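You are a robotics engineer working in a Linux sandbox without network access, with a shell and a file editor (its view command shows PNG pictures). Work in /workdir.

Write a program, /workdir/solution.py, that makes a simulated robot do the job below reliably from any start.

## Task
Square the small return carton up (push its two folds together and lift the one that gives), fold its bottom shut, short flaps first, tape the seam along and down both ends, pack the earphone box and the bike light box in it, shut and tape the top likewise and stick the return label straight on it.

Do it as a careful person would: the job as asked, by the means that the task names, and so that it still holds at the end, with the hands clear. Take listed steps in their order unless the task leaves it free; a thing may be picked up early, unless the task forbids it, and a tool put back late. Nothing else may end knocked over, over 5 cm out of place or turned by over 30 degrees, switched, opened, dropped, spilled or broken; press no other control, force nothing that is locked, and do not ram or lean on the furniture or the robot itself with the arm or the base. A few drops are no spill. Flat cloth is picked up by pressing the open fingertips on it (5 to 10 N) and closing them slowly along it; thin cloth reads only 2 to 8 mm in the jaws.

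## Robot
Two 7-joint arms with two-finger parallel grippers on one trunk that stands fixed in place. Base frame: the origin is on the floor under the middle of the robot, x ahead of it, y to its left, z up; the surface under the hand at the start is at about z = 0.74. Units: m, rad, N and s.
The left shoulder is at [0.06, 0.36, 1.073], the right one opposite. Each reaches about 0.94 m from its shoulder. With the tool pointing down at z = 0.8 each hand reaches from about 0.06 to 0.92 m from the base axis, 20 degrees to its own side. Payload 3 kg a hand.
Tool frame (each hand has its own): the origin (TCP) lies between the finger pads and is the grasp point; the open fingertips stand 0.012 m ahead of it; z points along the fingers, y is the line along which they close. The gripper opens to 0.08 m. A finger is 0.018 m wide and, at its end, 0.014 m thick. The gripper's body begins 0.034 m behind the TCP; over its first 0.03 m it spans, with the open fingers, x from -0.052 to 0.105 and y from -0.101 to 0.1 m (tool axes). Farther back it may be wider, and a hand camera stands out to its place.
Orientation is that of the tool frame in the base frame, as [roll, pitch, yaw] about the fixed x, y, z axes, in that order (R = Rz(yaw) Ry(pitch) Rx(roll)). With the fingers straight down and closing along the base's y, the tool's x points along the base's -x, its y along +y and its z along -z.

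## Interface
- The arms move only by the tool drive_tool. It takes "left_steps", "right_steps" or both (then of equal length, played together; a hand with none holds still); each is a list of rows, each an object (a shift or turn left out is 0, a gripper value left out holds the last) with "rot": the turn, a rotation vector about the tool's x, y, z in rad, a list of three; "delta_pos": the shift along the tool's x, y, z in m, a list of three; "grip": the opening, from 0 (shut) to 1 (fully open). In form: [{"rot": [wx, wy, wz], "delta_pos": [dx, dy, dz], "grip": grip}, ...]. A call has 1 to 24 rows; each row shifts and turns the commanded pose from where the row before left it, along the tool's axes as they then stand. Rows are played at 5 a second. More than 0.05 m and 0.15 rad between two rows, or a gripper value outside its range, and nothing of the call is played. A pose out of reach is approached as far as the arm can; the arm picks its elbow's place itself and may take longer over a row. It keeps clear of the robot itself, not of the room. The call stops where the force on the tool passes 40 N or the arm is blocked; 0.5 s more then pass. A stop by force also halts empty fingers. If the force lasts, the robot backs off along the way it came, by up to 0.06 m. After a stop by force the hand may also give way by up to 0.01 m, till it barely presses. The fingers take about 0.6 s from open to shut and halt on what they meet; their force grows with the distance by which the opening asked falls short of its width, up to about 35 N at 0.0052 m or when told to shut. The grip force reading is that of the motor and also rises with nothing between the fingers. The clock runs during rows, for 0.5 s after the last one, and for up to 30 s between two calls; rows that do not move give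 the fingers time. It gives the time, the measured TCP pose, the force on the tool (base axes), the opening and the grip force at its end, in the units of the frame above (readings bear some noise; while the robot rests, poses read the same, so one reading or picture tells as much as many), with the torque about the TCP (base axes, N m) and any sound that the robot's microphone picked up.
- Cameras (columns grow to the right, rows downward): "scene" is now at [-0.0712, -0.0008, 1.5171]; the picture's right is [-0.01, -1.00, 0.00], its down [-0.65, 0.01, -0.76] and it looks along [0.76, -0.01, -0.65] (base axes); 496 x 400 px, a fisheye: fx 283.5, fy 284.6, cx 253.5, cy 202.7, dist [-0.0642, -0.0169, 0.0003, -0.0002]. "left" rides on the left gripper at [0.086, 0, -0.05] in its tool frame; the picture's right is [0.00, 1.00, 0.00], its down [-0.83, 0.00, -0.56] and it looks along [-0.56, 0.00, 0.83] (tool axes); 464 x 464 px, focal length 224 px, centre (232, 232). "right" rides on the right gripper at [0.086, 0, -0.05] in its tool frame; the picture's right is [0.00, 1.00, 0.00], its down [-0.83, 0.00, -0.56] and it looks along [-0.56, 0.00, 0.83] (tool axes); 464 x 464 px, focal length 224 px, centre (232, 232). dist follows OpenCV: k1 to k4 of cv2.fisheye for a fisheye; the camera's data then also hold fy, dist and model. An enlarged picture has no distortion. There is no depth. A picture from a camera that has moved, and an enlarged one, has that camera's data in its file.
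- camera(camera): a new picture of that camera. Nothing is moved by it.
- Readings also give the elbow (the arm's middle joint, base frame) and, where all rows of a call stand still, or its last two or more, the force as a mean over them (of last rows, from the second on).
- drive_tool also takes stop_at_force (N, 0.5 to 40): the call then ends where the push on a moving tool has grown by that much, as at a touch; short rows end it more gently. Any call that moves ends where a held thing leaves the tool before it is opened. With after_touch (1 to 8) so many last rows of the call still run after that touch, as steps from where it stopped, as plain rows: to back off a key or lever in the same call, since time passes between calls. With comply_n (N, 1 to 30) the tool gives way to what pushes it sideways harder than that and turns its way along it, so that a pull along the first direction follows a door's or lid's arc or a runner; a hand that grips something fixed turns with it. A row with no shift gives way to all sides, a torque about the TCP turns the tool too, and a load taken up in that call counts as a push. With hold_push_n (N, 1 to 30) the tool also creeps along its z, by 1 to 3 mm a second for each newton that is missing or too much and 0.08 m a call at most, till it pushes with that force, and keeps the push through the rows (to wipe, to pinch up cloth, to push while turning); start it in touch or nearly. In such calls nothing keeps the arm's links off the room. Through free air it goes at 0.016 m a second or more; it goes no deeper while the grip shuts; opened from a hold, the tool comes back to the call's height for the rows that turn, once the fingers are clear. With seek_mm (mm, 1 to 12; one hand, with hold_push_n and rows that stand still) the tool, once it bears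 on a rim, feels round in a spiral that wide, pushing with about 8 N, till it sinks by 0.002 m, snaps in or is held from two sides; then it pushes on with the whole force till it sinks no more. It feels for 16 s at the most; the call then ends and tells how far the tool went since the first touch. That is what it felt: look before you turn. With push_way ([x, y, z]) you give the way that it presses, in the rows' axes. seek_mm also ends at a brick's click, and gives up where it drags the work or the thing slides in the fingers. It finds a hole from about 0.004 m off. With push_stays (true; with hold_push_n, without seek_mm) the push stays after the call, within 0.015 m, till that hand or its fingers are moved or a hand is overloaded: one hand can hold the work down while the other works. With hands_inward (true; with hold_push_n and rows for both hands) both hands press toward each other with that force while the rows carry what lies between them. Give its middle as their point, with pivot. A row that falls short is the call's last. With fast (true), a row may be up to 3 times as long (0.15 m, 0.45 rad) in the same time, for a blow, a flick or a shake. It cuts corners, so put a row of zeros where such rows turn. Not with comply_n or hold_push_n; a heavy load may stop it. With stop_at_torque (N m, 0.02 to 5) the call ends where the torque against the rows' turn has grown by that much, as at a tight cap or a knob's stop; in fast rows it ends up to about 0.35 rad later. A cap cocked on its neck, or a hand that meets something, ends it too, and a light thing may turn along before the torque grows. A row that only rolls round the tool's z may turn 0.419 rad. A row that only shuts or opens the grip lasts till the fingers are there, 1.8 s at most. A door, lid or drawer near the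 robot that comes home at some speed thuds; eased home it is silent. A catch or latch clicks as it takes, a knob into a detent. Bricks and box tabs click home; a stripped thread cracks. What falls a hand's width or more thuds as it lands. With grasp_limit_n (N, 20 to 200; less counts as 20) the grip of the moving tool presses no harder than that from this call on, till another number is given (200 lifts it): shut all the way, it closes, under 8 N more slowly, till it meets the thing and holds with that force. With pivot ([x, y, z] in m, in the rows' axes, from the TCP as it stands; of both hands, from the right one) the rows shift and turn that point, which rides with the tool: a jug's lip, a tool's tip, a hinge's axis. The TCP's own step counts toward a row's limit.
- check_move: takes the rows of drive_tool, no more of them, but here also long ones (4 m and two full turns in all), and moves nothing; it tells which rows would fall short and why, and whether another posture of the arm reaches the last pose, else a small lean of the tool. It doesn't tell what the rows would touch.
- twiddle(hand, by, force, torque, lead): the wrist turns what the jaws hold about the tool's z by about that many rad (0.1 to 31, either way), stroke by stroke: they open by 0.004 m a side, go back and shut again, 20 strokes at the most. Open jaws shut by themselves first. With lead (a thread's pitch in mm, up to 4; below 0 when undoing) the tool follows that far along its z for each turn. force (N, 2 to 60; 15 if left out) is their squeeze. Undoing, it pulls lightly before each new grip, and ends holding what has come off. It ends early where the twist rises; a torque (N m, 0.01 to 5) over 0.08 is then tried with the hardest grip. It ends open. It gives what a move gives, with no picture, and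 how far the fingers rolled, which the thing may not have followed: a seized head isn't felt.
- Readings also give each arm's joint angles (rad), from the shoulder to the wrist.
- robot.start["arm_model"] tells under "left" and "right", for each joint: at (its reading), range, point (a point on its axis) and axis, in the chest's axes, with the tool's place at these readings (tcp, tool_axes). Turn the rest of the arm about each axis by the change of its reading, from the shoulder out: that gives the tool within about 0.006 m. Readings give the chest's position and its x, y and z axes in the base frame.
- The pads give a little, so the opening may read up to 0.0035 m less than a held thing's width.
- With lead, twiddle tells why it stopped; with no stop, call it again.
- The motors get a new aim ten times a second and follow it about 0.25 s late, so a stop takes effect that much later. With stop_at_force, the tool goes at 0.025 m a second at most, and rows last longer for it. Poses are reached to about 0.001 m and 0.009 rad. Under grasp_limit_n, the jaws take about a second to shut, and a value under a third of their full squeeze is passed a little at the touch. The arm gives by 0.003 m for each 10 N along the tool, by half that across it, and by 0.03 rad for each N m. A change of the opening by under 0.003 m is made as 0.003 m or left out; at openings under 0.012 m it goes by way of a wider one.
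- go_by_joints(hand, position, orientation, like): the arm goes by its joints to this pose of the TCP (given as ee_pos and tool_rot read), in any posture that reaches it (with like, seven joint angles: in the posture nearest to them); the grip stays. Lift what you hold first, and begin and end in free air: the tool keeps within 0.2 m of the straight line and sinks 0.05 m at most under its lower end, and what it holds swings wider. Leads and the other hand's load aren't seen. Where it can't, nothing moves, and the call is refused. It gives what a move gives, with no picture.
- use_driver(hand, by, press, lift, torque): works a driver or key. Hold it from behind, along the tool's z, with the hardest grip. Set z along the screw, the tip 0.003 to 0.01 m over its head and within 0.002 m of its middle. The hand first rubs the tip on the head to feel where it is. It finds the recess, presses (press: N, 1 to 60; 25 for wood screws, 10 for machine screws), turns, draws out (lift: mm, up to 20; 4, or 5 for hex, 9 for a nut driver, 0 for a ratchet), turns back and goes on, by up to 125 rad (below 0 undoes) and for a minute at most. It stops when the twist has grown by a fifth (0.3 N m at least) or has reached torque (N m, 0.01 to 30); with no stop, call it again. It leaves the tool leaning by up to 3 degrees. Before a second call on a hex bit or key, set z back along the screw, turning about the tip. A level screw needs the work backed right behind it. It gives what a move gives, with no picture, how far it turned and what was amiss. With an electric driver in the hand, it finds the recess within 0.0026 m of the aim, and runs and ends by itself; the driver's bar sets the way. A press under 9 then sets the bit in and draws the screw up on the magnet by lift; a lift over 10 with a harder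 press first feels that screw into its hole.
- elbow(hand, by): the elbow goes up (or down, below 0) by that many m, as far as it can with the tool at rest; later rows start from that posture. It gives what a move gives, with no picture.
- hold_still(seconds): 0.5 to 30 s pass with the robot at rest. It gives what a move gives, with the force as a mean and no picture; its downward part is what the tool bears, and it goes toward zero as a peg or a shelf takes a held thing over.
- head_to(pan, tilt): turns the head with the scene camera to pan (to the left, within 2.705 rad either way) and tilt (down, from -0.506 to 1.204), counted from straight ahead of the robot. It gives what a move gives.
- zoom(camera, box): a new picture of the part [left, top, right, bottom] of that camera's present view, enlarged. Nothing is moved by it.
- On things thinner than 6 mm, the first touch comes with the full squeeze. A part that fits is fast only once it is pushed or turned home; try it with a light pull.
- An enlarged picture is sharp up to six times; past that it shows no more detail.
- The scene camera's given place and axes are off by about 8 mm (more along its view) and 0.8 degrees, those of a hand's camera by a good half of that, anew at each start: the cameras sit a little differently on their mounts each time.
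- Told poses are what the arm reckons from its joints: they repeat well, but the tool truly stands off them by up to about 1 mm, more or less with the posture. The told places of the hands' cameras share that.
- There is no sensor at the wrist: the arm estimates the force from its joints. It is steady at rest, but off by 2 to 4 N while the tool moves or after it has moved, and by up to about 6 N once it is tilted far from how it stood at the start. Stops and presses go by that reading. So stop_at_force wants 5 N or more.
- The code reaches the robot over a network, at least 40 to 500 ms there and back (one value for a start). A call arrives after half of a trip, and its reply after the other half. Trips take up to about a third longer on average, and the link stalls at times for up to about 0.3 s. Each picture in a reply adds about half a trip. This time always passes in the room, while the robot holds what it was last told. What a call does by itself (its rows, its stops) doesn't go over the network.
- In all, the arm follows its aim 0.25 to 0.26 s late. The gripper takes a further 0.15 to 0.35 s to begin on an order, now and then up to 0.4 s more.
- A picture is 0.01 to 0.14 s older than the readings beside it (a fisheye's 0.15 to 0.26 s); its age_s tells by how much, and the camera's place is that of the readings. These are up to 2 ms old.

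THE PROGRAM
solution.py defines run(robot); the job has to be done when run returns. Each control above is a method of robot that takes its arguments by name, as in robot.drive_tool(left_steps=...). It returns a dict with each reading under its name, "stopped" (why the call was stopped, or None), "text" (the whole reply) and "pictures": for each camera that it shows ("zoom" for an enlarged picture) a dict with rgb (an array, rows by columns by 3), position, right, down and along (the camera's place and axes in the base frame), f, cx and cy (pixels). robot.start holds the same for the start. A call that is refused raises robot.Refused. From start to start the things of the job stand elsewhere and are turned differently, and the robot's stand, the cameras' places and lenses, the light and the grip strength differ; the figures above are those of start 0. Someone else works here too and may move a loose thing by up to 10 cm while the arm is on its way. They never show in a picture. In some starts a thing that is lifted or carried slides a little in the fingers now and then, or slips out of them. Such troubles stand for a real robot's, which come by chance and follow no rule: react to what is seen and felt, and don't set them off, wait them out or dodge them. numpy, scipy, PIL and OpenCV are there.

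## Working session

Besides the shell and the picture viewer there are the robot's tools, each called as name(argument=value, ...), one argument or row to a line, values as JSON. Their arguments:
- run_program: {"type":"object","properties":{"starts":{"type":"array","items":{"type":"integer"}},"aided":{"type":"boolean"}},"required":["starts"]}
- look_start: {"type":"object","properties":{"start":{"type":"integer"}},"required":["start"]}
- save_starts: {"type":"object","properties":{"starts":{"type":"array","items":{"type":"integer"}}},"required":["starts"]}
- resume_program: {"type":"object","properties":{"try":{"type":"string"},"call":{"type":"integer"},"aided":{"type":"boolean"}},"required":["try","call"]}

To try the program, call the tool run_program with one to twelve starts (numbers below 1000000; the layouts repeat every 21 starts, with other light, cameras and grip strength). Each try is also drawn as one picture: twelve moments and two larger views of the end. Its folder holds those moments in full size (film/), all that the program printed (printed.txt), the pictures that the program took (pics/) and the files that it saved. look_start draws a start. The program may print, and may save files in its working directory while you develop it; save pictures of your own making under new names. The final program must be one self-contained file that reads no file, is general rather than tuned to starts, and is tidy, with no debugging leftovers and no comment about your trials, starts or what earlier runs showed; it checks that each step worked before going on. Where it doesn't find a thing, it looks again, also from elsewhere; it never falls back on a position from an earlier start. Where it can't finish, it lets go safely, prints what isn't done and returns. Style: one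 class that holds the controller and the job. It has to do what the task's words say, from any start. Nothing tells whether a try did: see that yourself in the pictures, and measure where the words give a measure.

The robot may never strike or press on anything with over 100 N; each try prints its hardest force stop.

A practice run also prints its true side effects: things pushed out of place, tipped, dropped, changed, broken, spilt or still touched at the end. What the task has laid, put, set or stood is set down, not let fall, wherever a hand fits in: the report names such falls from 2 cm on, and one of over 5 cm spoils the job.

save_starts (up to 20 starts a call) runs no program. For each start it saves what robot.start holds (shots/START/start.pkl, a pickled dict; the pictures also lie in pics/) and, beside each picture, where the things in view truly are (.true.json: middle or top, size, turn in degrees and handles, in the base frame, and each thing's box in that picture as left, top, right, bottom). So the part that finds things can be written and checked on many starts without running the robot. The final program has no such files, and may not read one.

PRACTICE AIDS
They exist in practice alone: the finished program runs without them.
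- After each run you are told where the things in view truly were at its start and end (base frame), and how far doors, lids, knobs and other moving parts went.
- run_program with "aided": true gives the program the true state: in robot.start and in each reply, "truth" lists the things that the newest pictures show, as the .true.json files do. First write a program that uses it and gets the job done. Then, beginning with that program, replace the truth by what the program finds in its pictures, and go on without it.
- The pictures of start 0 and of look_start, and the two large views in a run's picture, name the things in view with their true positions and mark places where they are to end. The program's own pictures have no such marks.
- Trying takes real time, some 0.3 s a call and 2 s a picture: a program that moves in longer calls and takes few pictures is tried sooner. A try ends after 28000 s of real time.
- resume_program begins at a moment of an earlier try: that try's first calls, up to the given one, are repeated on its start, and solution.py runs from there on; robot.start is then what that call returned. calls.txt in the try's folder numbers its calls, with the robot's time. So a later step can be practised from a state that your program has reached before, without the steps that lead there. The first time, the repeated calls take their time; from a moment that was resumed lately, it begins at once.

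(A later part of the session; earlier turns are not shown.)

run_program(
  starts=[210,211,212,213,214,215,216,217,218,219,220],
)

```text
start 210: the program ran to its end; ended at 1286 s after 617 calls; force stops 0; side effects: none; picture: runs/100_start210/film.png
truly, at the start (base frame, m): small return carton middle [0.683, 0.001, 0.742], turned -75.0 degrees; earphone box middle [0.651, 0.232, 0.757], turned 72.0 degrees; small return carton inside top [0.643, -0.01, 0.818], turned -75.0 degrees; bike light box middle [0.826, 0.199, 0.76], turned 5.0 degrees; return label middle [0.702, -0.516, 0.815], turned -107.0 degrees; small return carton back bottom flap middle [0.638, -0.166, 0.751], turned to 0.0 degrees (shut 90.0, open 0.0); small return carton back wall middle [0.721, -0.144, 0.751], turned to 178.0 degrees (shut 90.0, open 0.0); red tape gun middle [0.729, -0.347, 0.769], turned -7.0 degrees; small return carton back top flap middle [0.805, -0.122, 0.751], turned to 0.0 degrees (shut 90.0, open 0.0); small return carton front bottom flap middle [0.6, -0.021, 0.742], turned to 0.0 degrees (shut 90.0, open 0.0); small return carton left wall middle [0.674, 0.035, 0.748], turned to 2.0 degrees (shut 90.0, open 0.0); small return carton left bottom flap middle [0.595, 0.014, 0.748], turned to 0.0 degrees (shut 90.0, open 0.0); small return carton left top flap middle [0.754, 0.056, 0.748], turned to 0.0 degrees (shut 90.0, open 0.0); label feeder middle [0.733, -0.526, 0.777], turned -107.0 degrees; small return carton front top flap middle [0.767, 0.023, 0.742], turned to 0.0 degrees (shut 90.0, open 0.0); carton leaflet middle [1.039, -0.212, 0.873], turned -87.0 degrees
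truly, at the end (base frame, m): small return carton middle [0.666, 0.073, 0.79], turned -17.0 degrees; return label middle [0.655, 0.036, 0.84], turned -107.0 degrees; small return carton left top flap middle [0.576, 0.022, 0.834], turned to 89.9 degrees (shut 90.0, open 0.0); small return carton back top flap middle [0.638, -0.039, 0.838], turned to 90.1 degrees (shut 90.0, open 0.0); small return carton front top flap middle [0.655, 0.037, 0.838], turned to 90.2 degrees (shut 90.0, open 0.0)
truly, parts that move: small return carton back bottom flap turns from 90 (shut) to 0 (open) degrees: 0 at the start, -2.2 to 90.3 on the way, 90 at the end; small return carton back wall turns from 90 (shut) to 0 (open) degrees: 178 at the start, 45 to 178 on the way, 92.3 at the end; small return carton back top flap turns from 90 (shut) to 0 (open) degrees: 0 at the start, -52.9 to 90.3 on the way, 90.1 at the end; small return carton front bottom flap turns from 90 (shut) to 0 (open) degrees: 0 at the start, -1.4 to 90.3 on the way, 90 at the end; small return carton left wall turns from 90 (shut) to 0 (open) degrees: 2 at the start, 2 to 135 on the way, 87.7 at the end; small return carton left bottom flap turns from 90 (shut) to 0 (open) degrees: 0 at the start, -0.1 to 123.1 on the way, 89.7 at the end; small return carton left top flap turns from 90 (shut) to 0 (open) degrees: 0 at the start, -0.4 to 114.4 on the way, 89.9 at the end; small return carton front top flap turns from 90 (shut) to 0 (open) degrees: 0 at the start, -52.6 to 90.3 on the way, 90.2 at the end
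Mishap: stopped in row 13 (right hand): the held thing left the tool; the commanded pose is now the measured one
Mishap: stopped in row 15 (right hand): the held thing left the tool; the commanded pose is now the measured one
The carton is packed, taped and labelled.

start 211: the program ran to its end; ended at 953 s after 440 calls; force stops 0; side effects: none; picture: runs/100_start211/film.png
truly, at the start (base frame, m): small return carton middle [0.658, 0.227, 0.742], turned -62.0 degrees; earphone box middle [0.612, 0.441, 0.757], turned 65.0 degrees; small return carton inside top [0.621, 0.207, 0.818], turned -62.0 degrees; bike light box middle [0.643, 0.555, 0.76], turned -48.0 degrees; return label middle [0.635, -0.325, 0.815], turned -113.0 degrees; small return carton left bottom flap middle [0.569, 0.219, 0.748], turned to 0.0 degrees (shut 90.0, open 0.0); small return carton back bottom flap middle [0.653, 0.055, 0.751], turned to 0.0 degrees (shut 90.0, open 0.0); small return carton left wall middle [0.642, 0.258, 0.748], turned to 2.0 degrees (shut 90.0, open 0.0); small return carton front bottom flap middle [0.582, 0.187, 0.742], turned to 0.0 degrees (shut 90.0, open 0.0); small return carton back wall middle [0.729, 0.095, 0.751], turned to 178.0 degrees (shut 90.0, open 0.0); small return carton left top flap middle [0.714, 0.297, 0.748], turned to 0.0 degrees (shut 90.0, open 0.0); small return carton front top flap middle [0.734, 0.268, 0.742], turned to 0.0 degrees (shut 90.0, open 0.0); red tape gun middle [0.799, -0.153, 0.769], turned -10.0 degrees; small return carton back top flap middle [0.805, 0.136, 0.751], turned to 0.0 degrees (shut 90.0, open 0.0); label feeder middle [0.665, -0.338, 0.777], turned -113.0 degrees
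truly, at the end (base frame, m): small return carton middle [0.644, 0.143, 0.79], turned -13.0 degrees; return label middle [0.635, 0.103, 0.84], turned -103.0 degrees; small return carton left top flap middle [0.558, 0.085, 0.834], turned to 89.9 degrees (shut 90.0, open 0.0); small return carton front top flap middle [0.635, 0.105, 0.838], turned to 90.2 degrees (shut 90.0, open 0.0); label feeder middle [0.665, -0.338, 0.777], turned -113.0 degrees; small return carton left wall middle [0.52, 0.092, 0.79], turned to 87.7 degrees (shut 90.0, open 0.0); small return carton back top flap middle [0.624, 0.029, 0.838], turned to 89.9 degrees (shut 90.0, open 0.0)
truly, parts that move: small return carton left bottom flap turns from 90 (shut) to 0 (open) degrees: 0 at the start, 0 to 121.8 on the way, 89.7 at the end; small return carton back bottom flap turns from 90 (shut) to 0 (open) degrees: 0 at the start, -2.2 to 90.3 on the way, 90 at the end; small return carton left wall turns from 90 (shut) to 0 (open) degrees: 2 at the start, 2 to 135 on the way, 87.7 at the end; small return carton front bottom flap turns from 90 (shut) to 0 (open) degrees: 0 at the start, 0 to 90.3 on the way, 90 at the end; small return carton back wall turns from 90 (shut) to 0 (open) degrees: 178 at the start, 45 to 178 on the way, 92.3 at the end; small return carton left top flap turns from 90 (shut) to 0 (open) degrees: 0 at the start, -0.4 to 112.1 on the way, 89.9 at the end; small return carton front top flap turns from 90 (shut) to 0 (open) degrees: 0 at the start, -52 to 90.3 on the way, 90.2 at the end; small return carton back top flap turns from 90 (shut) to 0 (open) degrees: 0 at the start, -51.9 to 90.1 on the way, 89.9 at the end
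The carton is packed, taped and labelled.

start 212: the program ran to its end; ended at 1476 s after 610 calls; force stops 0; side effects: none; picture: runs/100_start212/film.png
truly, at the start (base frame, m): small return carton middle [0.673, 0.07, 0.742], turned -75.0 degrees; earphone box middle [0.629, 0.406, 0.757], turned -59.0 degrees; small return carton inside top [0.632, 0.059, 0.818], turned -75.0 degrees; bike light box middle [0.731, 0.257, 0.76], turned -91.0 degrees; return label middle [0.729, -0.461, 0.815], turned -100.0 degrees; small return carton left bottom flap middle [0.584, 0.082, 0.748], turned to 0.0 degrees (shut 90.0, open 0.0); small return carton back bottom flap middle [0.628, -0.097, 0.751], turned to 0.0 degrees (shut 90.0, open 0.0); small return carton left wall middle [0.664, 0.104, 0.748], turned to 2.0 degrees (shut 90.0, open 0.0); small return carton front bottom flap middle [0.59, 0.047, 0.742], turned to 0.0 degrees (shut 90.0, open 0.0); small return carton left top flap middle [0.744, 0.125, 0.748], turned to 0.0 degrees (shut 90.0, open 0.0); small return carton back wall middle [0.712, -0.075, 0.751], turned to 178.0 degrees (shut 90.0, open 0.0); red tape gun middle [0.705, -0.257, 0.769], turned 11.0 degrees; small return carton front top flap middle [0.756, 0.092, 0.742], turned to 0.0 degrees (shut 90.0, open 0.0); small return carton back top flap middle [0.795, -0.053, 0.751], turned to 0.0 degrees (shut 90.0, open 0.0)
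truly, at the end (base frame, m): small return carton middle [0.669, 0.073, 0.79], turned -21.0 degrees; return label middle [0.654, 0.035, 0.84], turned -110.0 degrees; small return carton left top flap middle [0.575, 0.027, 0.834], turned to 89.7 degrees (shut 90.0, open 0.0); small return carton back top flap middle [0.632, -0.037, 0.838], turned to 89.9 degrees (shut 90.0, open 0.0); small return carton front top flap middle [0.655, 0.037, 0.838], turned to 90.0 degrees (shut 90.0, open 0.0); small return carton back wall middle [0.619, -0.072, 0.79], turned to 91.7 degrees (shut 90.0, open 0.0)
truly, parts that move: small return carton left bottom flap turns from 90 (shut) to 0 (open) degrees: 0 at the start, -0.4 to 121.1 on the way, 89.7 at the end; small return carton back bottom flap turns from 90 (shut) to 0 (open) degrees: 0 at the start, -2.6 to 90.3 on the way, 90 at the end; small return carton left wall turns from 90 (shut) to 0 (open) degrees: 2 at the start, 2 to 135 on the way, 88.3 at the end; small return carton front bottom flap turns from 90 (shut) to 0 (open) degrees: 0 at the start, -1.7 to 90.3 on the way, 90 at the end; small return carton left top flap turns from 90 (shut) to 0 (open) degrees: 0 at the start, -0.1 to 115.9 on the way, 89.7 at the end; small return carton back wall turns from 90 (shut) to 0 (open) degrees: 178 at the start, 45 to 178 on the way, 91.7 at the end; small return carton front top flap turns from 90 (shut) to 0 (open) degrees: 0 at the start, -51.8 to 90.3 on the way, 90 at the end; small return carton back top flap turns from 90 (shut) to 0 (open) degrees: 0 at the start, -51.9 to 90.3 on the way, 89.9 at the end
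Mishap: the earphone box is not in the hand
The carton is packed, taped and labelled.

start 213: the program ran to its end; ended at 1020 s after 483 calls; force stops 1, the hardest at 40 N; side effects: none; picture: runs/100_start213/film.png
truly, at the start (base frame, m): small return carton middle [0.695, 0.105, 0.742], turned -90.0 degrees; earphone box middle [0.612, 0.407, 0.757], turned 27.0 degrees; small return carton inside top [0.653, 0.105, 0.818], turned -90.0 degrees; bike light box middle [0.892, 0.083, 0.76], turned -93.0 degrees; return label middle [0.738, -0.425, 0.815], turned -90.0 degrees; small return carton back bottom flap middle [0.609, -0.045, 0.751], turned to 0.0 degrees (shut 90.0, open 0.0); small return carton back wall middle [0.695, -0.045, 0.751], turned to 178.0 degrees (shut 90.0, open 0.0); small return carton left bottom flap middle [0.613, 0.14, 0.748], turned to 0.0 degrees (shut 90.0, open 0.0); red tape gun middle [0.719, -0.262, 0.769], turned 0.0 degrees; small return carton left wall middle [0.695, 0.14, 0.748], turned to 2.0 degrees (shut 90.0, open 0.0); small return carton front bottom flap middle [0.609, 0.105, 0.742], turned to 0.0 degrees (shut 90.0, open 0.0); small return carton back top flap middle [0.781, -0.045, 0.751], turned to 0.0 degrees (shut 90.0, open 0.0); small return carton left top flap middle [0.777, 0.14, 0.748], turned to 0.0 degrees (shut 90.0, open 0.0); small return carton front top flap middle [0.781, 0.105, 0.742], turned to 0.0 degrees (shut 90.0, open 0.0)
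truly, at the end (base frame, m): small return carton middle [0.662, 0.077, 0.79], turned -18.0 degrees; return label middle [0.648, 0.041, 0.84], turned -107.0 degrees; small return carton left top flap middle [0.571, 0.028, 0.834], turned to 89.7 degrees (shut 90.0, open 0.0); small return carton back top flap middle [0.632, -0.034, 0.838], turned to 90.0 degrees (shut 90.0, open 0.0); small return carton front top flap middle [0.65, 0.041, 0.838], turned to 89.9 degrees (shut 90.0, open 0.0)
truly, parts that move: small return carton back bottom flap turns from 90 (shut) to 0 (open) degrees: 0 at the start, -2.2 to 90.3 on the way, 90 at the end; small return carton back wall turns from 90 (shut) to 0 (open) degrees: 178 at the start, 45 to 178 on the way, 92.3 at the end; small return carton left bottom flap turns from 90 (shut) to 0 (open) degrees: 0 at the start, 0 to 125.3 on the way, 89.7 at the end; small return carton left wall turns from 90 (shut) to 0 (open) degrees: 2 at the start, 2 to 135 on the way, 87.7 at the end; small return carton front bottom flap turns from 90 (shut) to 0 (open) degrees: 0 at the start, -1.6 to 90.3 on the way, 90 at the end; small return carton back top flap turns from 90 (shut) to 0 (open) degrees: 0 at the start, -52.7 to 90.3 on the way, 90 at the end; small return carton left top flap turns from 90 (shut) to 0 (open) degrees: 0 at the start, -0.3 to 112.3 on the way, 89.7 at the end; small return carton front top flap turns from 90 (shut) to 0 (open) degrees: 0 at the start, -53.4 to 89.9 on the way, 89.9 at the end
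Mishap: stopped in row 3 (left hand): the force on the tool passed its limit at 40 N (the readings are from after the stop); the commanded pose is now the measured one
The carton is packed, taped and labelled.

start 214: the program ran to its end; ended at 1291 s after 586 calls; force stops 0; side effects: none; picture: runs/100_start214/film.png
truly, at the start (base frame, m): small return carton middle [0.655, 0.216, 0.742], turned -69.0 degrees; earphone box middle [0.607, 0.414, 0.757], turned -32.0 degrees; small return carton inside top [0.615, 0.2, 0.818], turned -69.0 degrees; bike light box middle [0.798, 0.469, 0.76], turned -116.0 degrees; return label middle [0.718, -0.36, 0.815], turned -64.0 degrees; small return carton back bottom flap middle [0.629, 0.045, 0.751], turned to 0.0 degrees (shut 90.0, open 0.0); small return carton right bottom flap middle [0.646, 0.013, 0.744], turned to -0.0 degrees (shut 90.0, open 0.0); small return carton left bottom flap middle [0.565, 0.218, 0.748], turned to 0.0 degrees (shut 90.0, open 0.0); small return carton back wall middle [0.709, 0.076, 0.751], turned to 178.0 degrees (shut 90.0, open 0.0); small return carton front bottom flap middle [0.574, 0.184, 0.742], turned to 0.0 degrees (shut 90.0, open 0.0); small return carton left wall middle [0.642, 0.248, 0.748], turned to 2.0 degrees (shut 90.0, open 0.0); red tape gun middle [0.738, -0.129, 0.769], turned -5.0 degrees; small return carton left top flap middle [0.719, 0.278, 0.748], turned to 0.0 degrees (shut 90.0, open 0.0); small return carton back top flap middle [0.79, 0.108, 0.751], turned to 0.0 degrees (shut 90.0, open 0.0); small return carton front top flap middle [0.735, 0.247, 0.742], turned to 0.0 degrees (shut 90.0, open 0.0)
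truly, at the end (base frame, m): small return carton middle [0.642, 0.163, 0.79], turned -12.0 degrees; return label middle [0.634, 0.124, 0.84], turned -102.0 degrees; small return carton left top flap middle [0.557, 0.105, 0.834], turned to 89.9 degrees (shut 90.0, open 0.0); small return carton front top flap middle [0.634, 0.126, 0.838], turned to 90.2 degrees (shut 90.0, open 0.0); small return carton left wall middle [0.519, 0.111, 0.79], turned to 87.7 degrees (shut 90.0, open 0.0); small return carton back top flap middle [0.623, 0.049, 0.838], turned to 89.8 degrees (shut 90.0, open 0.0)
truly, parts that move: small return carton back bottom flap turns from 90 (shut) to 0 (open) degrees: 0 at the start, -2.3 to 90.2 on the way, 90 at the end; small return carton right bottom flap turns from 90 (shut) to 0 (open) degrees: -0 at the start, -0.2 to 115 on the way, 89.7 at the end; small return carton left bottom flap turns from 90 (shut) to 0 (open) degrees: 0 at the start, 0 to 124.3 on the way, 89.7 at the end; small return carton back wall turns from 90 (shut) to 0 (open) degrees: 178 at the start, 45 to 178 on the way, 92.3 at the end; small return carton front bottom flap turns from 90 (shut) to 0 (open) degrees: 0 at the start, 0 to 90.3 on the way, 90 at the end; small return carton left wall turns from 90 (shut) to 0 (open) degrees: 2 at the start, 2 to 135 on the way, 87.7 at the end; small return carton left top flap turns from 90 (shut) to 0 (open) degrees: 0 at the start, 0 to 112.6 on the way, 89.9 at the end; small return carton back top flap turns from 90 (shut) to 0 (open) degrees: 0 at the start, -51.5 to 90 on the way, 89.8 at the end
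Mishap: stopped in row 14 (right hand): the held thing left the tool; the commanded pose is now the measured one
Mishap: stopped in row 3 (left hand): the held thing left the tool; the commanded pose is now the measured one
Mishap: stopped in row 4 (left hand): the held thing left the tool; the commanded pose is now the measured one
The carton is packed, taped and labelled.

start 215: the program ran to its end; ended at 1053 s after 481 calls; force stops 0; side effects: none; picture: runs/100_start215/film.png
truly, at the start (base frame, m): earphone box middle [0.874, 0.263, 0.757], turned 32.0 degrees; small return carton inside top [0.62, 0.2, 0.818], turned -83.0 degrees; bike light box middle [0.654, 0.399, 0.76], turned 148.0 degrees; return label middle [0.817, -0.381, 0.815], turned -128.0 degrees; small return carton back bottom flap middle [0.595, 0.046, 0.751], turned to 0.0 degrees (shut 90.0, open 0.0); red tape gun middle [0.749, -0.177, 0.769], turned 7.0 degrees; small return carton right wall middle [0.685, 0.021, 0.744], turned to 2.0 degrees (shut 90.0, open 0.0); small return carton left bottom flap middle [0.576, 0.23, 0.748], turned to 0.0 degrees (shut 90.0, open 0.0); small return carton back wall middle [0.68, 0.056, 0.751], turned to 178.0 degrees (shut 90.0, open 0.0); small return carton front bottom flap middle [0.576, 0.195, 0.742], turned to 0.0 degrees (shut 90.0, open 0.0); small return carton left wall middle [0.658, 0.24, 0.748], turned to 2.0 degrees (shut 90.0, open 0.0); small return carton back top flap middle [0.766, 0.067, 0.751], turned to 0.0 degrees (shut 90.0, open 0.0); small return carton left top flap middle [0.74, 0.25, 0.748], turned to 0.0 degrees (shut 90.0, open 0.0); small return carton front top flap middle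 [0.748, 0.216, 0.742], turned to 0.0 degrees (shut 90.0, open 0.0)
truly, at the end (base frame, m): small return carton middle [0.656, 0.119, 0.79], turned -16.0 degrees; return label middle [0.645, 0.082, 0.84], turned -106.0 degrees; small return carton left top flap middle [0.565, 0.066, 0.834], turned to 89.8 degrees (shut 90.0, open 0.0); small return carton front top flap middle [0.646, 0.083, 0.838], turned to 90.1 degrees (shut 90.0, open 0.0); small return carton left wall middle [0.528, 0.075, 0.79], turned to 89.2 degrees (shut 90.0, open 0.0)
truly, parts that move: small return carton back bottom flap turns from 90 (shut) to 0 (open) degrees: 0 at the start, -2.2 to 90 on the way, 89.9 at the end; small return carton right wall turns from 90 (shut) to 0 (open) degrees: 2 at the start, 2 to 92.7 on the way, 89.2 at the end; small return carton left bottom flap turns from 90 (shut) to 0 (open) degrees: 0 at the start, -0.1 to 120.8 on the way, 89.7 at the end; small return carton back wall turns from 90 (shut) to 0 (open) degrees: 178 at the start, 45 to 178 on the way, 90.8 at the end; small return carton front bottom flap turns from 90 (shut) to 0 (open) degrees: 0 at the start, 0 to 90.3 on the way, 89.9 at the end; small return carton left wall turns from 90 (shut) to 0 (open) degrees: 2 at the start, 2 to 135 on the way, 89.2 at the end; small return carton back top flap turns from 90 (shut) to 0 (open) degrees: 0 at the start, -50.6 to 89.9 on the way, 89.7 at the end; small return carton left top flap turns from 90 (shut) to 0 (open) degrees: 0 at the start, -0.2 to 113.5 on the way, 89.8 at the end
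Mishap: stopped in row 7 (left hand): the force on the tool changed by as much as was asked; the commanded pose now lies on the row's line, as far along as the tool got
The carton is packed, taped and labelled.

start 216: the program ran to its end; ended at 1047 s after 489 calls; force stops 0; side effects: none; picture: runs/100_start216/film.png
truly, at the start (base frame, m): small return carton middle [0.665, 0.09, 0.742], turned -88.0 degrees; earphone box middle [0.635, 0.386, 0.757], turned -146.0 degrees; small return carton inside top [0.623, 0.089, 0.818], turned -88.0 degrees; bike light box middle [0.781, 0.327, 0.76], turned 105.0 degrees; return label middle [0.628, -0.476, 0.815], turned -55.0 degrees; small return carton back bottom flap middle [0.584, -0.062, 0.751], turned to 0.0 degrees (shut 90.0, open 0.0); red tape gun middle [0.715, -0.246, 0.769], turned 9.0 degrees; small return carton right wall middle [0.671, -0.095, 0.744], turned to 2.0 degrees (shut 90.0, open 0.0); small return carton back wall middle [0.67, -0.06, 0.751], turned to 178.0 degrees (shut 90.0, open 0.0); small return carton back top flap middle [0.756, -0.057, 0.751], turned to 0.0 degrees (shut 90.0, open 0.0); small return carton left bottom flap middle [0.582, 0.123, 0.748], turned to 0.0 degrees (shut 90.0, open 0.0); label feeder middle [0.655, -0.457, 0.777], turned -55.0 degrees; small return carton left wall middle [0.664, 0.125, 0.748], turned to 2.0 degrees (shut 90.0, open 0.0); small return carton front bottom flap middle [0.579, 0.087, 0.742], turned to 0.0 degrees (shut 90.0, open 0.0); small return carton left top flap middle [0.747, 0.128, 0.748], turned to 0.0 degrees (shut 90.0, open 0.0); small return carton front top flap middle [0.752, 0.093, 0.742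], turned to 0.0 degrees (shut 90.0, open 0.0)
truly, at the end (base frame, m): small return carton middle [0.663, 0.074, 0.79], turned -17.0 degrees; return label middle [0.651, 0.036, 0.84], turned -107.0 degrees; small return carton left top flap middle [0.572, 0.023, 0.834], turned to 89.8 degrees (shut 90.0, open 0.0); small return carton back top flap middle [0.633, -0.038, 0.838], turned to 90.1 degrees (shut 90.0, open 0.0); small return carton front top flap middle [0.652, 0.037, 0.838], turned to 90.1 degrees (shut 90.0, open 0.0); label feeder middle [0.655, -0.457, 0.777], turned -55.0 degrees
truly, parts that move: small return carton back bottom flap turns from 90 (shut) to 0 (open) degrees: 0 at the start, -2.2 to 90.3 on the way, 90 at the end; small return carton right wall turns from 90 (shut) to 0 (open) degrees: 2 at the start, 2 to 92.7 on the way, 88.1 at the end; small return carton back wall turns from 90 (shut) to 0 (open) degrees: 178 at the start, 45 to 178 on the way, 91.9 at the end; small return carton back top flap turns from 90 (shut) to 0 (open) degrees: 0 at the start, -51.1 to 90.3 on the way, 90.1 at the end; small return carton left bottom flap turns from 90 (shut) to 0 (open) degrees: 0 at the start, -0.2 to 121.1 on the way, 89.7 at the end; small return carton left wall turns from 90 (shut) to 0 (open) degrees: 2 at the start, 2 to 135 on the way, 88.1 at the end; small return carton front bottom flap turns from 90 (shut) to 0 (open) degrees: 0 at the start, -0.7 to 90.2 on the way, 90 at the end; small return carton left top flap turns from 90 (shut) to 0 (open) degrees: 0 at the start, -0.6 to 113.4 on the way, 89.8 at the end
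Mishap: stopped in row 8 (left hand): the held thing left the tool; the commanded pose is now the measured one
The carton is packed, taped and labelled.

start 217: the program ran to its end; ended at 946 s after 447 calls; force stops 0; side effects: none; picture: runs/100_start217/film.png
truly, at the start (base frame, m): earphone box middle [0.599, 0.476, 0.757], turned 149.0 degrees; small return carton inside top [0.636, 0.147, 0.818], turned -95.0 degrees; bike light box middle [0.845, 0.339, 0.76], turned 141.0 degrees; return label middle [0.738, -0.375, 0.815], turned -90.0 degrees; small return carton back bottom flap middle [0.58, 0.002, 0.751], turned to 0.0 degrees (shut 90.0, open 0.0); small return carton right bottom flap middle [0.581, -0.034, 0.744], turned to -0.0 degrees (shut 90.0, open 0.0); small return carton back wall middle [0.666, -0.006, 0.751], turned to 178.0 degrees (shut 90.0, open 0.0); small return carton left bottom flap middle [0.599, 0.186, 0.748], turned to 0.0 degrees (shut 90.0, open 0.0); small return carton front bottom flap middle [0.592, 0.151, 0.742], turned to 0.0 degrees (shut 90.0, open 0.0); small return carton back top flap middle [0.752, -0.013, 0.751], turned to 0.0 degrees (shut 90.0, open 0.0); small return carton left wall middle [0.681, 0.179, 0.748], turned to 2.0 degrees (shut 90.0, open 0.0); red tape gun middle [0.719, -0.212, 0.769], turned 0.0 degrees; small return carton front top flap middle [0.764, 0.137, 0.742], turned to 0.0 degrees (shut 90.0, open 0.0); small return carton left top flap middle [0.763, 0.172, 0.748], turned to 0.0 degrees (shut 90.0, open 0.0)
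truly, at the end (base frame, m): small return carton middle [0.656, 0.112, 0.79], turned -16.0 degrees; return label middle [0.644, 0.074, 0.84], turned -106.0 degrees; small return carton left top flap middle [0.566, 0.058, 0.834], turned to 89.9 degrees (shut 90.0, open 0.0); small return carton front top flap middle [0.646, 0.075, 0.838], turned to 90.2 degrees (shut 90.0, open 0.0); small return carton left wall middle [0.529, 0.067, 0.79], turned to 88.6 degrees (shut 90.0, open 0.0)
truly, parts that move: small return carton back bottom flap turns from 90 (shut) to 0 (open) degrees: 0 at the start, -2.2 to 90.3 on the way, 90 at the end; small return carton right bottom flap turns from 90 (shut) to 0 (open) degrees: -0 at the start, -0 to 116.7 on the way, 89.7 at the end; small return carton back wall turns from 90 (shut) to 0 (open) degrees: 178 at the start, 45 to 178 on the way, 91.4 at the end; small return carton left bottom flap turns from 90 (shut) to 0 (open) degrees: 0 at the start, -0.2 to 118.1 on the way, 89.7 at the end; small return carton front bottom flap turns from 90 (shut) to 0 (open) degrees: 0 at the start, 0 to 90.3 on the way, 90 at the end; small return carton back top flap turns from 90 (shut) to 0 (open) degrees: 0 at the start, -50.5 to 90.2 on the way, 90 at the end; small return carton left wall turns from 90 (shut) to 0 (open) degrees: 2 at the start, 2 to 135 on the way, 88.6 at the end; small return carton front top flap turns from 90 (shut) to 0 (open) degrees: 0 at the start, -52 to 90.3 on the way, 90.2 at the end
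The carton is packed, taped and labelled.

start 218: the program ran to its end; ended at 1541 s after 714 calls; force stops 0; side effects: none; picture: runs/100_start218/film.png
truly, at the start (base frame, m): small return carton middle [0.667, 0.074, 0.742], turned -80.0 degrees; earphone box middle [0.896, 0.134, 0.757], turned -43.0 degrees; small return carton inside top [0.625, 0.067, 0.818], turned -80.0 degrees; bike light box middle [0.772, 0.453, 0.76], turned -126.0 degrees; return label middle [0.779, -0.524, 0.815], turned -82.0 degrees; small return carton back bottom flap middle [0.607, -0.089, 0.751], turned to 0.0 degrees (shut 90.0, open 0.0); small return carton left bottom flap middle [0.58, 0.094, 0.748], turned to 0.0 degrees (shut 90.0, open 0.0); small return carton back wall middle [0.692, -0.074, 0.751], turned to 178.0 degrees (shut 90.0, open 0.0); small return carton front bottom flap middle [0.582, 0.059, 0.742], turned to 0.0 degrees (shut 90.0, open 0.0); small return carton left wall middle [0.661, 0.108, 0.748], turned to 2.0 degrees (shut 90.0, open 0.0); red tape gun middle [0.759, -0.287, 0.769], turned 6.0 degrees; small return carton back top flap middle [0.777, -0.06, 0.751], turned to 0.0 degrees (shut 90.0, open 0.0); small return carton left top flap middle [0.742, 0.122, 0.748], turned to 0.0 degrees (shut 90.0, open 0.0); small return carton front top flap middle [0.752, 0.088, 0.742], turned to 0.0 degrees (shut 90.0, open 0.0)
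truly, at the end (base frame, m): small return carton middle [0.653, 0.075, 0.79], turned -18.0 degrees; return label middle [0.642, 0.038, 0.84], turned -108.0 degrees; small return carton left top flap middle [0.562, 0.025, 0.834], turned to 89.8 degrees (shut 90.0, open 0.0); small return carton back top flap middle [0.622, -0.036, 0.838], turned to 90.0 degrees (shut 90.0, open 0.0); small return carton front top flap middle [0.642, 0.039, 0.838], turned to 90.1 degrees (shut 90.0, open 0.0); small return carton back wall middle [0.61, -0.072, 0.79], turned to 91.4 degrees (shut 90.0, open 0.0)
truly, parts that move: small return carton back bottom flap turns from 90 (shut) to 0 (open) degrees: 0 at the start, -5 to 90.3 on the way, 89.9 at the end; small return carton left bottom flap turns from 90 (shut) to 0 (open) degrees: 0 at the start, -0.2 to 121.4 on the way, 89.7 at the end; small return carton back wall turns from 90 (shut) to 0 (open) degrees: 178 at the start, 45 to 178 on the way, 91.4 at the end; small return carton front bottom flap turns from 90 (shut) to 0 (open) degrees: 0 at the start, -4 to 90.3 on the way, 89.9 at the end; small return carton left wall turns from 90 (shut) to 0 (open) degrees: 2 at the start, 2 to 135 on the way, 88.6 at the end; small return carton back top flap turns from 90 (shut) to 0 (open) degrees: 0 at the start, -53 to 90.3 on the way, 90 at the end; small return carton left top flap turns from 90 (shut) to 0 (open) degrees: 0 at the start, -0.3 to 120.7 on the way, 89.8 at the end; small return carton front top flap turns from 90 (shut) to 0 (open) degrees: 0 at the start, -51.8 to 90.3 on the way, 90.1 at the end
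Mishap: stopped in row 12 (right hand): the held thing left the tool; the commanded pose is now the measured one
The carton is packed, taped and labelled.

start 219: the program ran to its end; ended at 1384 s after 589 calls; force stops 0; side effects: none; picture: runs/100_start219/film.png
truly, at the start (base frame, m): earphone box middle [0.585, 0.317, 0.757], turned 111.0 degrees; small return carton inside top [0.653, 0.055, 0.818], turned -90.0 degrees; bike light box middle [0.826, 0.333, 0.76], turned -40.0 degrees; return label middle [0.738, -0.475, 0.815], turned -90.0 degrees; small return carton back bottom flap middle [0.609, -0.095, 0.751], turned to 0.0 degrees (shut 90.0, open 0.0); small return carton back wall middle [0.695, -0.095, 0.751], turned to 178.0 degrees (shut 90.0, open 0.0); red tape gun middle [0.719, -0.312, 0.769], turned 0.0 degrees; small return carton back top flap middle [0.781, -0.095, 0.751], turned to 0.0 degrees (shut 90.0, open 0.0); small return carton left bottom flap middle [0.613, 0.09, 0.748], turned to 0.0 degrees (shut 90.0, open 0.0); small return carton front bottom flap middle [0.609, 0.055, 0.742], turned to 0.0 degrees (shut 90.0, open 0.0); small return carton left wall middle [0.695, 0.09, 0.748], turned to 2.0 degrees (shut 90.0, open 0.0); small return carton left top flap middle [0.777, 0.09, 0.748], turned to 0.0 degrees (shut 90.0, open 0.0); label feeder middle [0.771, -0.475, 0.777], turned -90.0 degrees; small return carton front top flap middle [0.781, 0.055, 0.742], turned to 0.0 degrees (shut 90.0, open 0.0)
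truly, at the end (base frame, m): small return carton middle [0.68, 0.072, 0.79], turned -21.0 degrees; return label middle [0.667, 0.035, 0.84], turned -110.0 degrees; small return carton left top flap middle [0.587, 0.026, 0.834], turned to 89.7 degrees (shut 90.0, open 0.0); small return carton back top flap middle [0.644, -0.038, 0.838], turned to 89.8 degrees (shut 90.0, open 0.0); small return carton front top flap middle [0.666, 0.036, 0.838], turned to 89.9 degrees (shut 90.0, open 0.0)
truly, parts that move: small return carton back bottom flap turns from 90 (shut) to 0 (open) degrees: 0 at the start, -2.1 to 90.3 on the way, 89.9 at the end; small return carton back wall turns from 90 (shut) to 0 (open) degrees: 178 at the start, 45 to 178 on the way, 92.2 at the end; small return carton back top flap turns from 90 (shut) to 0 (open) degrees: 0 at the start, -52.5 to 90.1 on the way, 89.8 at the end; small return carton left bottom flap turns from 90 (shut) to 0 (open) degrees: 0 at the start, -0.2 to 121.7 on the way, 89.7 at the end; small return carton front bottom flap turns from 90 (shut) to 0 (open) degrees: 0 at the start, 0 to 90.3 on the way, 89.9 at the end; small return carton left wall turns from 90 (shut) to 0 (open) degrees: 2 at the start, 2 to 135 on the way, 87.8 at the end; small return carton left top flap turns from 90 (shut) to 0 (open) degrees: 0 at the start, -0.6 to 116.8 on the way, 89.7 at the end; small return carton front top flap turns from 90 (shut) to 0 (open) degrees: 0 at the start, -52.5 to 90.3 on the way, 89.9 at the end
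The carton is packed, taped and labelled.

start 220: the program ran to its end; ended at 1133 s after 482 calls; force stops 0; side effects: none; picture: runs/100_start220/film.png
truly, at the start (base frame, m): earphone box middle [0.776, 0.346, 0.757], turned -1.0 degrees; small return carton inside top [0.685, 0.118, 0.818], turned -106.0 degrees; bike light box middle [0.922, 0.302, 0.76], turned 164.0 degrees; return label middle [0.749, -0.492, 0.815], turned -74.0 degrees; small return carton left bottom flap middle [0.656, 0.163, 0.748], turned to 0.0 degrees (shut 90.0, open 0.0); small return carton right bottom flap middle [0.596, -0.049, 0.744], turned to -0.0 degrees (shut 90.0, open 0.0); small return carton right wall middle [0.675, -0.072, 0.744], turned to 2.0 degrees (shut 90.0, open 0.0); small return carton front bottom flap middle [0.643, 0.13, 0.742], turned to 0.0 degrees (shut 90.0, open 0.0); red tape gun middle [0.76, -0.252, 0.769], turned 4.0 degrees; small return carton back bottom flap middle [0.602, -0.014, 0.751], turned to 0.0 degrees (shut 90.0, open 0.0); small return carton back wall middle [0.685, -0.038, 0.751], turned to 178.0 degrees (shut 90.0, open 0.0); small return carton back top flap middle [0.768, -0.061, 0.751], turned to 0.0 degrees (shut 90.0, open 0.0); small return carton left wall middle [0.735, 0.14, 0.748], turned to 2.0 degrees (shut 90.0, open 0.0); label feeder middle [0.781, -0.482, 0.777], turned -74.0 degrees; small return carton left top flap middle [0.815, 0.118, 0.748], turned to 0.0 degrees (shut 90.0, open 0.0)
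truly, at the end (base frame, m): small return carton middle [0.665, 0.075, 0.79], turned -22.0 degrees; return label middle [0.651, 0.038, 0.84], turned -111.0 degrees; small return carton left top flap middle [0.571, 0.031, 0.834], turned to 89.9 degrees (shut 90.0, open 0.0); small return carton back top flap middle [0.628, -0.035, 0.838], turned to 90.0 degrees (shut 90.0, open 0.0); small return carton front top flap middle [0.651, 0.039, 0.838], turned to 90.2 degrees (shut 90.0, open 0.0)
truly, parts that move: small return carton left bottom flap turns from 90 (shut) to 0 (open) degrees: 0 at the start, 0 to 122.4 on the way, 89.7 at the end; small return carton right bottom flap turns from 90 (shut) to 0 (open) degrees: -0 at the start, -0.3 to 115.2 on the way, 89.7 at the end; small return carton right wall turns from 90 (shut) to 0 (open) degrees: 2 at the start, 2 to 92.7 on the way, 87.8 at the end; small return carton front bottom flap turns from 90 (shut) to 0 (open) degrees: 0 at the start, 0 to 90.3 on the way, 89.9 at the end; small return carton back bottom flap turns from 90 (shut) to 0 (open) degrees: 0 at the start, -2.2 to 90.3 on the way, 89.9 at the end; small return carton back wall turns from 90 (shut) to 0 (open) degrees: 178 at the start, 45 to 178 on the way, 92.2 at the end; small return carton back top flap turns from 90 (shut) to 0 (open) degrees: 0 at the start, -52.1 to 90.2 on the way, 90 at the end; small return carton left wall turns from 90 (shut) to 0 (open) degrees: 2 at the start, 2 to 135 on the way, 87.8 at the end
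Mishap: stopped in row 2 (left hand): the held thing left the tool; the commanded pose is now the measured one
The carton is packed, taped and labelled.
```

```bash
cd /workdir && python3 proof.py 100 0 11
```

```text
(no output)
```

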